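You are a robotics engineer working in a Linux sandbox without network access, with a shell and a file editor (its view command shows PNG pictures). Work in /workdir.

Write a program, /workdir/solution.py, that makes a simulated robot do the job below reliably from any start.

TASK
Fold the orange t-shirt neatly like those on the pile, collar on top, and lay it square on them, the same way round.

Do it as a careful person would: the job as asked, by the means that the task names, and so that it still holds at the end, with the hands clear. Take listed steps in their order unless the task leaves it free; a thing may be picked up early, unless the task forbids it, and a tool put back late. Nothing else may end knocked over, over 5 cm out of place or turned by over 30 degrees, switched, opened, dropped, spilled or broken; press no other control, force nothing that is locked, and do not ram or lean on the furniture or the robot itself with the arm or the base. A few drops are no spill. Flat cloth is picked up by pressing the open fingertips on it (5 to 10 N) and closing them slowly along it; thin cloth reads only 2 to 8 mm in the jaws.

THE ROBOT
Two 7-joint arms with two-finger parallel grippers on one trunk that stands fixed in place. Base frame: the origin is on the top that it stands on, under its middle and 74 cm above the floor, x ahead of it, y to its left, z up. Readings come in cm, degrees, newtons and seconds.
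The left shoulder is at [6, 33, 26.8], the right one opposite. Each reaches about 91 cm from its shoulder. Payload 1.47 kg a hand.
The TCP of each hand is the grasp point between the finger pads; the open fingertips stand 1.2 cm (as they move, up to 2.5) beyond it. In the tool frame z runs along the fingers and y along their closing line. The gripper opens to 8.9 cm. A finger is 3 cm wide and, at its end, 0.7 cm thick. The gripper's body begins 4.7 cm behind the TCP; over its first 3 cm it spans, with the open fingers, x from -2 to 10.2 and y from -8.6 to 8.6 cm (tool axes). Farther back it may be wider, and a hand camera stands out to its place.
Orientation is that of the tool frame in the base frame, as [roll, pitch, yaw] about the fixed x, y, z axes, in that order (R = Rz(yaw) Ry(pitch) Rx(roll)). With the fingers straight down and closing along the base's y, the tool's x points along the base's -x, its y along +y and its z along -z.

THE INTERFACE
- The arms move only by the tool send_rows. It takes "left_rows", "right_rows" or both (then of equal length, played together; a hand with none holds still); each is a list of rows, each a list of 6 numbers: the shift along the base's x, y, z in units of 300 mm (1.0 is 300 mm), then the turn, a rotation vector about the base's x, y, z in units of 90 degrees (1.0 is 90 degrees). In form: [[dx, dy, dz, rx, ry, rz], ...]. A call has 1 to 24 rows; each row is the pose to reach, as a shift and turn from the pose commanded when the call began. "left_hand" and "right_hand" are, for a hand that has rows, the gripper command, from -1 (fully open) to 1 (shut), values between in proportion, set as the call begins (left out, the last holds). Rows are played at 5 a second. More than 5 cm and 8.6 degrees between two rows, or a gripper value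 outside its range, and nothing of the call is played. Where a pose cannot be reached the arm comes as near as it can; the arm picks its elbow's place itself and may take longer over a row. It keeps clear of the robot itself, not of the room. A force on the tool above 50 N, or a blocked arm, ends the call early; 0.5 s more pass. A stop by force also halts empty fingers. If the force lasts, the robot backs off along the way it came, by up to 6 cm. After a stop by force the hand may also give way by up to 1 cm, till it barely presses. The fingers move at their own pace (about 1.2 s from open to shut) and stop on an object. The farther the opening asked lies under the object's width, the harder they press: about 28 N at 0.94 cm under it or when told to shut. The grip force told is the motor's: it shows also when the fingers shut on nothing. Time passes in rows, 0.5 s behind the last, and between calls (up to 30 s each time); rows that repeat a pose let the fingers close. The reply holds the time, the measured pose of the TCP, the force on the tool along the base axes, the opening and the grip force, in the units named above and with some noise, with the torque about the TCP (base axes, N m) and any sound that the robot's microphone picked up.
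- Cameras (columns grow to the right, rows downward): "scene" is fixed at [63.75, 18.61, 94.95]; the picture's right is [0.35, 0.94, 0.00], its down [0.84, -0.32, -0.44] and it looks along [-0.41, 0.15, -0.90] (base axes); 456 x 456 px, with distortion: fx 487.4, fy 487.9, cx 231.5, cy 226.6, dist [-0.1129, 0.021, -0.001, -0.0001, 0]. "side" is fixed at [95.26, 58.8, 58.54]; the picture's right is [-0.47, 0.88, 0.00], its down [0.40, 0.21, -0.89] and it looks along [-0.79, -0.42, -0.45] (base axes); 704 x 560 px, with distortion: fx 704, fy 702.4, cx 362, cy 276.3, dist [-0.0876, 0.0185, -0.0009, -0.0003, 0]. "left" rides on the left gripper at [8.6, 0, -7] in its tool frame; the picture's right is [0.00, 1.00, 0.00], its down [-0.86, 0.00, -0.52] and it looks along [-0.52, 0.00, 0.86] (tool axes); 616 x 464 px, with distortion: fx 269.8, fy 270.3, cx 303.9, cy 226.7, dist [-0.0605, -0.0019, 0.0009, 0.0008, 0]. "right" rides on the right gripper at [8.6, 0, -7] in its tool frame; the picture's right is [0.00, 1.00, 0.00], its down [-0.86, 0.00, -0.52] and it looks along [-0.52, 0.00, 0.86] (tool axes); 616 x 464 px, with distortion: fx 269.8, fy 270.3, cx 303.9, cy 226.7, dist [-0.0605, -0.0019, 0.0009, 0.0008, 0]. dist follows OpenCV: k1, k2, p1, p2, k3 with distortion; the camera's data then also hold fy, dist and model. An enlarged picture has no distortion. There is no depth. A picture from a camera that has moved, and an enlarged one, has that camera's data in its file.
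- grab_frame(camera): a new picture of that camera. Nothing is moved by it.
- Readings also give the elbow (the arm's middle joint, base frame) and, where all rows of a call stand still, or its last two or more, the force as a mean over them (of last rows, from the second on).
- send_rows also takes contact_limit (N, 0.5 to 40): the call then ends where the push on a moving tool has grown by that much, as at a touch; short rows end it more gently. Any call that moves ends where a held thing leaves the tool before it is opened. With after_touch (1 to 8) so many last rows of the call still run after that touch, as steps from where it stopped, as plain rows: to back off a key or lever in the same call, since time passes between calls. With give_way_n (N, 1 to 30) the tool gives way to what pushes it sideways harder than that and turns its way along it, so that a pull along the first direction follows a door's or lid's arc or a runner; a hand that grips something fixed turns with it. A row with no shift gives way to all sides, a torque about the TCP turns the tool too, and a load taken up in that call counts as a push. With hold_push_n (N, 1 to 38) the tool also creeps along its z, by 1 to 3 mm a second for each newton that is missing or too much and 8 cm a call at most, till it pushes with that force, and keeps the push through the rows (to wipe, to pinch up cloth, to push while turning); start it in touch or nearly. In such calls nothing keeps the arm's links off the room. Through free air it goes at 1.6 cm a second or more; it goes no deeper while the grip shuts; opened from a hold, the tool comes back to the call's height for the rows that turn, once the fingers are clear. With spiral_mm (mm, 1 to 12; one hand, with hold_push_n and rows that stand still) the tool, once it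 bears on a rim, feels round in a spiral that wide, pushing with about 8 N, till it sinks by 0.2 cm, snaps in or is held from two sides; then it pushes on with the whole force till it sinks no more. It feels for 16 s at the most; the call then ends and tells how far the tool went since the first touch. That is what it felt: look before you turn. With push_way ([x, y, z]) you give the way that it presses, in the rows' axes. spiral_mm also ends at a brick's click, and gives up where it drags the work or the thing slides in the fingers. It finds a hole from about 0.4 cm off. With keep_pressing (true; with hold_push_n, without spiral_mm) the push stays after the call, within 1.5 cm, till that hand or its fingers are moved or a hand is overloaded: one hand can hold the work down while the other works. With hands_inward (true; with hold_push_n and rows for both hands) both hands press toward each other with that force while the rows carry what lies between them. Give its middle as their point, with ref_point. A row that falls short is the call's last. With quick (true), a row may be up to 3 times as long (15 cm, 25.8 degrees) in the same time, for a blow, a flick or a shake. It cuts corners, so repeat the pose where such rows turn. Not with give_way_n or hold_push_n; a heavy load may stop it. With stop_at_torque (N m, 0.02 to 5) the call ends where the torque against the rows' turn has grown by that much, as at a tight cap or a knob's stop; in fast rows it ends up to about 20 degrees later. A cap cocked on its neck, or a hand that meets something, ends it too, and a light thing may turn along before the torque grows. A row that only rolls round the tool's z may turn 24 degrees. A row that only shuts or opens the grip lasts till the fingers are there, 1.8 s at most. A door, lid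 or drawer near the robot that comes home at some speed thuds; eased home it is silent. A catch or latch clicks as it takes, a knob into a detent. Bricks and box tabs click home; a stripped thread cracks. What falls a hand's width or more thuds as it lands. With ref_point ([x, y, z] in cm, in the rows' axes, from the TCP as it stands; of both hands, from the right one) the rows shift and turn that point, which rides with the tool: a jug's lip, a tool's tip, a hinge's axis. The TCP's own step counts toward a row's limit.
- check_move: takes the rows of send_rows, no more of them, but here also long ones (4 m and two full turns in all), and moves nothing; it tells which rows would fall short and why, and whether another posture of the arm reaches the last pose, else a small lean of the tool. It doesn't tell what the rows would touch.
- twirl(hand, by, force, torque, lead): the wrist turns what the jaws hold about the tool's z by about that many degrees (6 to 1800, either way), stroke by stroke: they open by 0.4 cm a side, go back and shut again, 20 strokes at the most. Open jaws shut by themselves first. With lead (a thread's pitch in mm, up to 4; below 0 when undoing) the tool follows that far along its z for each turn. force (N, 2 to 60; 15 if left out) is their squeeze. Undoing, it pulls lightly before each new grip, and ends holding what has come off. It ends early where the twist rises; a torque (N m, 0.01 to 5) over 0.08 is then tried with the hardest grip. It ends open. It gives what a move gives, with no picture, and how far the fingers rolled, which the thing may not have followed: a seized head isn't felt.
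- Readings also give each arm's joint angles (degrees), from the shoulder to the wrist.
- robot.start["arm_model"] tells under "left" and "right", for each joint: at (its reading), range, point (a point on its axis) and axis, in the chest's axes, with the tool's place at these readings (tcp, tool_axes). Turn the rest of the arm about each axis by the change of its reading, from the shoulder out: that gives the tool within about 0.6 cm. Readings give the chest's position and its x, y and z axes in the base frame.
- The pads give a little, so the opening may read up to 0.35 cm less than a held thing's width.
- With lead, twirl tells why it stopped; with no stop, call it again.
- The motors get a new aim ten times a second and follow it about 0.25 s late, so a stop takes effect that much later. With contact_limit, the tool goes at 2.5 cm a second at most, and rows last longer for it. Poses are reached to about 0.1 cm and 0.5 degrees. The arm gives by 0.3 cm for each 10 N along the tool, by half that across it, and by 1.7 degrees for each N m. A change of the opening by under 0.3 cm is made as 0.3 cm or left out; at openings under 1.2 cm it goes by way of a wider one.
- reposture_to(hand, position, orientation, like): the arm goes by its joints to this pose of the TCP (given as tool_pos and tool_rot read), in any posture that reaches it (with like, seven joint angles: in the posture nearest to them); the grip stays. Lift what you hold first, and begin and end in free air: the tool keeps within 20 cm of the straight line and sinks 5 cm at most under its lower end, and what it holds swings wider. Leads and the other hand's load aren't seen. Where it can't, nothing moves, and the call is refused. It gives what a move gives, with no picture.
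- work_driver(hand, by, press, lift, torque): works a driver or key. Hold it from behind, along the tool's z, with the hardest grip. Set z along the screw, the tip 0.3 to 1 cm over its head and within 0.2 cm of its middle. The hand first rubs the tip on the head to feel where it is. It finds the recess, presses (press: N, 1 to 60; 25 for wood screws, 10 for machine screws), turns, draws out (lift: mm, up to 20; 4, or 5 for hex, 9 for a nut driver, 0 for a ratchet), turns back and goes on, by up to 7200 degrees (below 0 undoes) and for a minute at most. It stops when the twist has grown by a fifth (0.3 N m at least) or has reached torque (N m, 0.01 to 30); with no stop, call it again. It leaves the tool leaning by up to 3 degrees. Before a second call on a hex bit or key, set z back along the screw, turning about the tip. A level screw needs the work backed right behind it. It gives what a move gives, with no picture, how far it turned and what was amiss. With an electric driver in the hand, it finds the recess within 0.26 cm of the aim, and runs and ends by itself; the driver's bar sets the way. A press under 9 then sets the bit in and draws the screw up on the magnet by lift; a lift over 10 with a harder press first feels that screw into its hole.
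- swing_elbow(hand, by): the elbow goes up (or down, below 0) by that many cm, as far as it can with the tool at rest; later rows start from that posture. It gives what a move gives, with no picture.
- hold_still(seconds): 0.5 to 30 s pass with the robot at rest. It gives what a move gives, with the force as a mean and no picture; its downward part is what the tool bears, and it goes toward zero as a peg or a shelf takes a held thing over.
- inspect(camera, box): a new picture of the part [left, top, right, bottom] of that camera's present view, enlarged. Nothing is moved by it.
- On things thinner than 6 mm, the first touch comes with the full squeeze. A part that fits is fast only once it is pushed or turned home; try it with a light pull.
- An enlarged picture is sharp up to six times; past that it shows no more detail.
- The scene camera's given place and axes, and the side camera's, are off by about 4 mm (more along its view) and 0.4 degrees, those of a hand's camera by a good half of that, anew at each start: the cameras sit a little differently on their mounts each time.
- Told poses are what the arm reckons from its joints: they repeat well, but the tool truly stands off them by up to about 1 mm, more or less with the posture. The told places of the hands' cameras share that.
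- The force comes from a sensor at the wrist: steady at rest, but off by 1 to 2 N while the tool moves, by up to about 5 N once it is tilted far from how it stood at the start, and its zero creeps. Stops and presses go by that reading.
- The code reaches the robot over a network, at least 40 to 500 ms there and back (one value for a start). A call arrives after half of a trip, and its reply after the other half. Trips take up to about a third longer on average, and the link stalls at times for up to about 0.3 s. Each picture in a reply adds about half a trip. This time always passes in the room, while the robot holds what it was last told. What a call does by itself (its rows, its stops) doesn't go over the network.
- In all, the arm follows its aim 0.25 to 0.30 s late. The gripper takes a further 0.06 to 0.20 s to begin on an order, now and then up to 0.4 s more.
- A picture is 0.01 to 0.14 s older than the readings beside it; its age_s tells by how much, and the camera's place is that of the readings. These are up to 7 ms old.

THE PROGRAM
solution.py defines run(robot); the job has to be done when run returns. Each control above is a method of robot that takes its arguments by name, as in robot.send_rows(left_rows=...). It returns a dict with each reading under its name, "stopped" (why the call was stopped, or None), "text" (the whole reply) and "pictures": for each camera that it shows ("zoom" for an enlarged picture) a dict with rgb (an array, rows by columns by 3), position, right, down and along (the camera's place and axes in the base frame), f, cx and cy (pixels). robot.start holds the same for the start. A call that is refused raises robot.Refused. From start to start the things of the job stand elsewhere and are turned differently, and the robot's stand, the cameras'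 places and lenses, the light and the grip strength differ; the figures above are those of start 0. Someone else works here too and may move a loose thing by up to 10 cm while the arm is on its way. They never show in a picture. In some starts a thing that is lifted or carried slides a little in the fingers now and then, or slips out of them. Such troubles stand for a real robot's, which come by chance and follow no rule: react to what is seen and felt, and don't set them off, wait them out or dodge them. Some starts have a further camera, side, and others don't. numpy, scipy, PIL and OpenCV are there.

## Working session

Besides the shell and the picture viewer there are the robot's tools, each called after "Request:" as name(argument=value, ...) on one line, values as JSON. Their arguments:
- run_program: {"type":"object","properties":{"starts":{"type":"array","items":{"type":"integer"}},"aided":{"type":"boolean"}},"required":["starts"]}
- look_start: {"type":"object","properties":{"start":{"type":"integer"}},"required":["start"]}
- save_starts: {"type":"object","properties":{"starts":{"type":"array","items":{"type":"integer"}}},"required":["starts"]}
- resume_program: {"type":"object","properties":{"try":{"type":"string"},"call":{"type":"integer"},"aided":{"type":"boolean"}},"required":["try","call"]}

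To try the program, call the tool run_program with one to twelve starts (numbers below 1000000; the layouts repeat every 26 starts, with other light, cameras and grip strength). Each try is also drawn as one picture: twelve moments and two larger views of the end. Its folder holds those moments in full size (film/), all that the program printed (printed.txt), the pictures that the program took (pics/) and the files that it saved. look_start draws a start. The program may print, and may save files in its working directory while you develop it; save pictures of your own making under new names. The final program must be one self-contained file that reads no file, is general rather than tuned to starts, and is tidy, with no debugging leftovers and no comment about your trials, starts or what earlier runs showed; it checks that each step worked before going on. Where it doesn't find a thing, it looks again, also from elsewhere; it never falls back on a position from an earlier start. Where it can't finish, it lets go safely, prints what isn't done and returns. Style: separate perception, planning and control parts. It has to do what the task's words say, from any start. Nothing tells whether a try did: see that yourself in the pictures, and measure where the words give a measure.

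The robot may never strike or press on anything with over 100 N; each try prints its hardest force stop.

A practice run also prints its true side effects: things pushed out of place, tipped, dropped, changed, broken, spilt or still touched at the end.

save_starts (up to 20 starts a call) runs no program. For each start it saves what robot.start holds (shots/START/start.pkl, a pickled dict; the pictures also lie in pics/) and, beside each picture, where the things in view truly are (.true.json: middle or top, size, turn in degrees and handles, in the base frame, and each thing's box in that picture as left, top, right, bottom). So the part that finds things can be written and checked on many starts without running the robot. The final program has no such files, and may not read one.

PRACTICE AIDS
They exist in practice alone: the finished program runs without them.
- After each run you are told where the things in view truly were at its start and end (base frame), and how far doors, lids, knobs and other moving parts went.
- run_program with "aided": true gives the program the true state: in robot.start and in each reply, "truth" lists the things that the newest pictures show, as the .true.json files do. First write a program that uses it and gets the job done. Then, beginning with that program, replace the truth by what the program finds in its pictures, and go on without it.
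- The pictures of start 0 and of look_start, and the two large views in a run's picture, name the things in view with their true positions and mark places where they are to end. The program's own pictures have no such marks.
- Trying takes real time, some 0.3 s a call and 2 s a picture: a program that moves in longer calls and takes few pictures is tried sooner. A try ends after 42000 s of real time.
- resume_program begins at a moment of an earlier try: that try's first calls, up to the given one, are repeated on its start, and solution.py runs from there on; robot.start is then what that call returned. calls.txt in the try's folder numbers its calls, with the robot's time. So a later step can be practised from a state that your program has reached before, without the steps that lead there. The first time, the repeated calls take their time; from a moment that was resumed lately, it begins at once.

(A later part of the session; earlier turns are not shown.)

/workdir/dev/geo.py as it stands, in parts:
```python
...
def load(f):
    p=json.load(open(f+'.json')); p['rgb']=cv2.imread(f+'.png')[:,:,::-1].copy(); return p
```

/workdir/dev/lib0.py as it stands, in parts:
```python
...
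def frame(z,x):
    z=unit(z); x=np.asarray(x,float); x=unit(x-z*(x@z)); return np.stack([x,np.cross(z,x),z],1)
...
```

View /workdir/out/a.png

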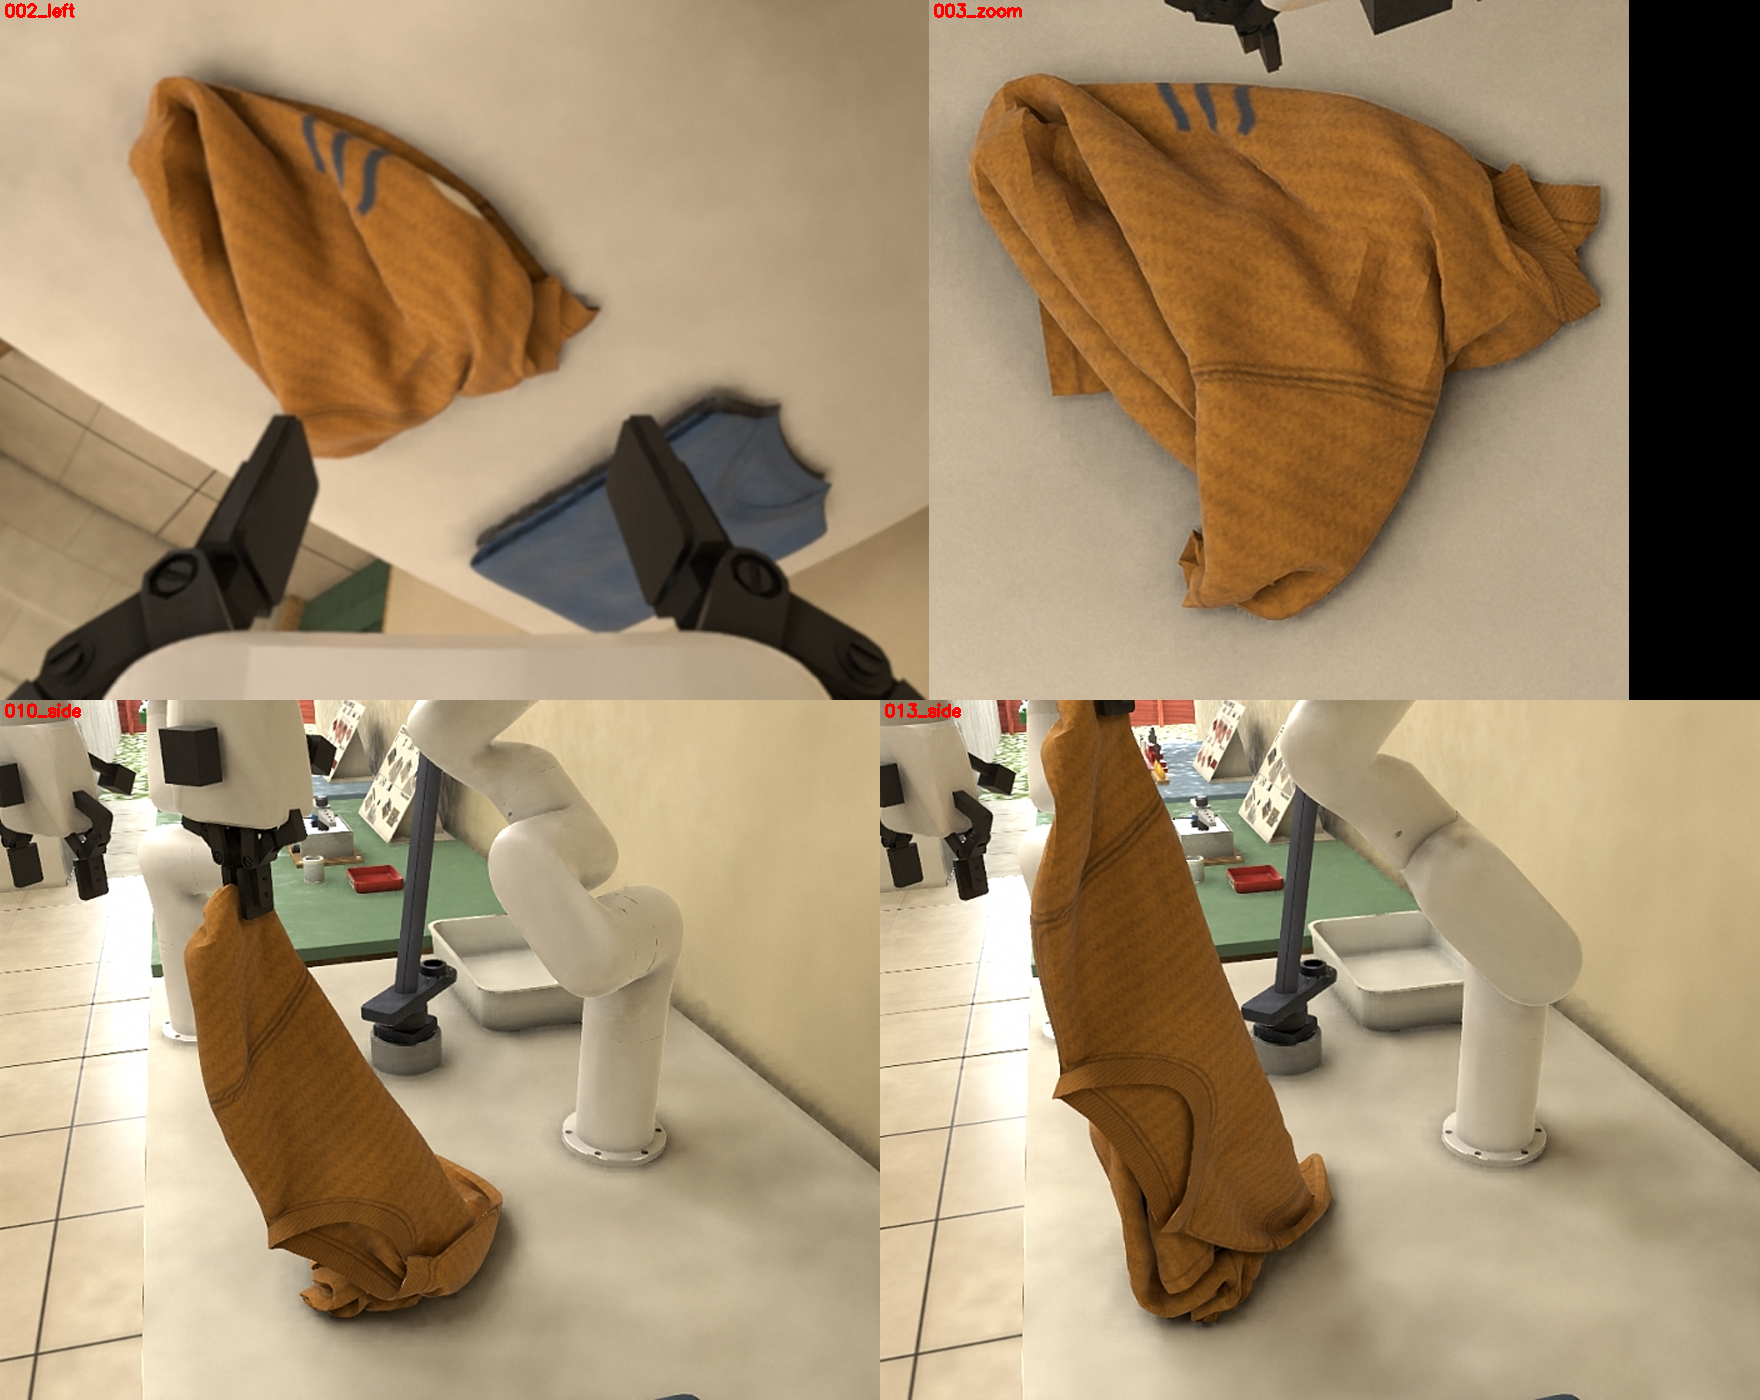

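```bash
cd /workdir; cat > dev/kin.py <<'E'
import numpy as np,pickle
from scipy.spatial.transform import Rotation as Rot
def rod(a,t):
    K=np.array([[0,-a[2],a[1]],[a[2],0,-a[0]],[-a[1],a[0],0]]); return np.eye(3)+np.sin(t)*K+(1-np.cos(t))*K@K
class Arm:
    def __init__(s,start,h):
        m=start['arm_model'][h]; s.c=np.array(start['chest position']); s.at=np.radians(m['at']); s.rng=np.radians(m['range'])
        s.pt=np.array(m['point'])+s.c; s.ax=np.array(m['axis']); s.ax/=np.linalg.norm(s.ax,axis=1)[:,None]
        s.tcp=np.array(m['tcp'])+s.c; s.R=Rot.from_matrix(np.array(m['tool_axes']).T).as_matrix(); s.side=1 if h=='left' else -1
    def fk(s,q):
        R=np.eye(3); t=np.zeros(3); P=[];A=[]
        for i in range(7):
            p=R@s.pt[i]+t; a=R@s.ax[i]; P.append(p);A.append(a)
            Q=rod(a,q[i]-s.at[i]); R=Q@R; t=Q@(t-p)+p
        return R@s.tcp+t,R@s.R,np.array(P),np.array(A)
    def ik(s,p,R,q,rest=None,n=60):
        q=q.copy()
        for _ in range(n):
            x,Q,P,A=s.fk(q); e=np.r_[p-x,20*Rot.from_matrix(R@Q.T).as_rotvec()]
            J=np.vstack([np.cross(A,x-P).T,20*A.T])
            Ji=J.T@np.linalg.inv(J@J.T+1.0*np.eye(6)); d=Ji@e
            if rest is not None and _<n-8: d+=(np.eye(7)-Ji@J)@(0.2*(rest-q)*np.array([.3,.3,1,.3,.5,.3,.1]))
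            d*=min(1,0.35/np.abs(d).max()); q=np.clip(q+d,s.rng[:,0]+.02,s.rng[:,1]-.02)
        x,Q,P,A=s.fk(q)
        return q,np.linalg.norm(p-x),np.degrees(np.linalg.norm(Rot.from_matrix(R@Q.T).as_rotvec())),P
E
cat > dev/k1.py <<'E'
import sys; sys.path.insert(0,'dev')
from kin import *; from lib0 import frame,down
np.set_printoptions(precision=1,suppress=True,linewidth=150)
d=pickle.load(open('shots/0/start.pkl','rb'))
for h in('left','right'):
    a=Arm(d,h); x,R,P,A=a.fk(np.zeros(7)); print(h,x,'\n',R,'\n',P,'\n',A)
a=Arm(d,'left'); print(a.fk(np.radians([-83.3, -45.9, 107.7, 131.3, 61.1, 51.1, 163.1]))[0])
a=Arm(d,'right'); rest=np.radians([0,0,0,90,0,90,0.])
for tilt in(0,30,60,90,120):
  for z in(1,20,40,60,70,80,90,100):
    ok=[]
    for r in range(10,92,3):
        t=np.radians(tilt); R=frame([np.sin(t),0,-np.cos(t)],[np.cos(t),0,np.sin(t)])
        q,e,er,P=a.ik(np.array([6+r,-33,z]),R,rest,n=30)
        if e<.3 and er<1: ok.append(r)
    print(tilt,z,(min(ok),max(ok)) if ok else None)
E
python3 dev/k1.py
```

```text
left [ -4.1  33.  115. ] 
 [[-1. -0. -0.]
 [ 0. -1.  0.]
 [-0.  0.  1.]] 
 [[  6.   33.   26.8]
 [  6.   33.   26.8]
 [  6.   33.   56.1]
 [ 11.2  33.   56.1]
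 [  3.5  33.   90.4]
 [  3.5  33.   90.4]
 [ -4.1  33.  100.1]] 
 [[ 0.  0. -1.]
 [ 0.  1.  0.]
 [-0.  0. -1.]
 [ 0.  1.  0.]
 [ 0.  0. -1.]
 [ 0.  1. -0.]
 [ 0. -0. -1.]]
right [ -4.1 -33.  115. ] 
 [[-1.  0.  0.]
 [-0. -1.  0.]
 [ 0.  0.  1.]] 
 [[  6.  -33.   26.8]
 [  6.  -33.   26.8]
 [  6.  -33.   56.1]
 [ 11.2 -33.   56.1]
 [  3.5 -33.   90.4]
 [  3.5 -33.   90.4]
 [ -4.1 -33.  100.1]] 
 [[ 0.  0.  1.]
 [-0.  1.  0.]
 [ 0. -0.  1.]
 [-0.  1.  0.]
 [ 0.  0.  1.]
 [-0.  1.  0.]
 [ 0.  0.  1.]]
[45.6 14.7  3. ]
0 1 (22, 73)
0 20 (10, 70)
0 40 (10, 58)
0 60 (10, 37)
0 70 None
0 80 None
0 90 None
0 100 None
30 1 (31, 82)
30 20 (28, 82)
30 40 (10, 76)
30 60 (10, 58)
30 70 (10, 43)
30 80 None
30 90 None
30 100 None
60 1 (40, 85)
60 20 (40, 88)
60 40 (22, 85)
60 60 (10, 76)
60 70 (10, 67)
60 80 (10, 52)
60 90 None
60 100 None
90 1 (61, 79)
90 20 (52, 88)
90 40 (40, 88)
90 60 (10, 82)
90 70 (10, 79)
90 80 (10, 70)
90 90 (10, 58)
90 100 None
120 1 (64, 64)
120 20 (70, 76)
120 40 (61, 82)
120 60 (19, 79)
120 70 (10, 76)
120 80 (10, 70)
120 90 (10, 64)
120 100 (10, 52)
```

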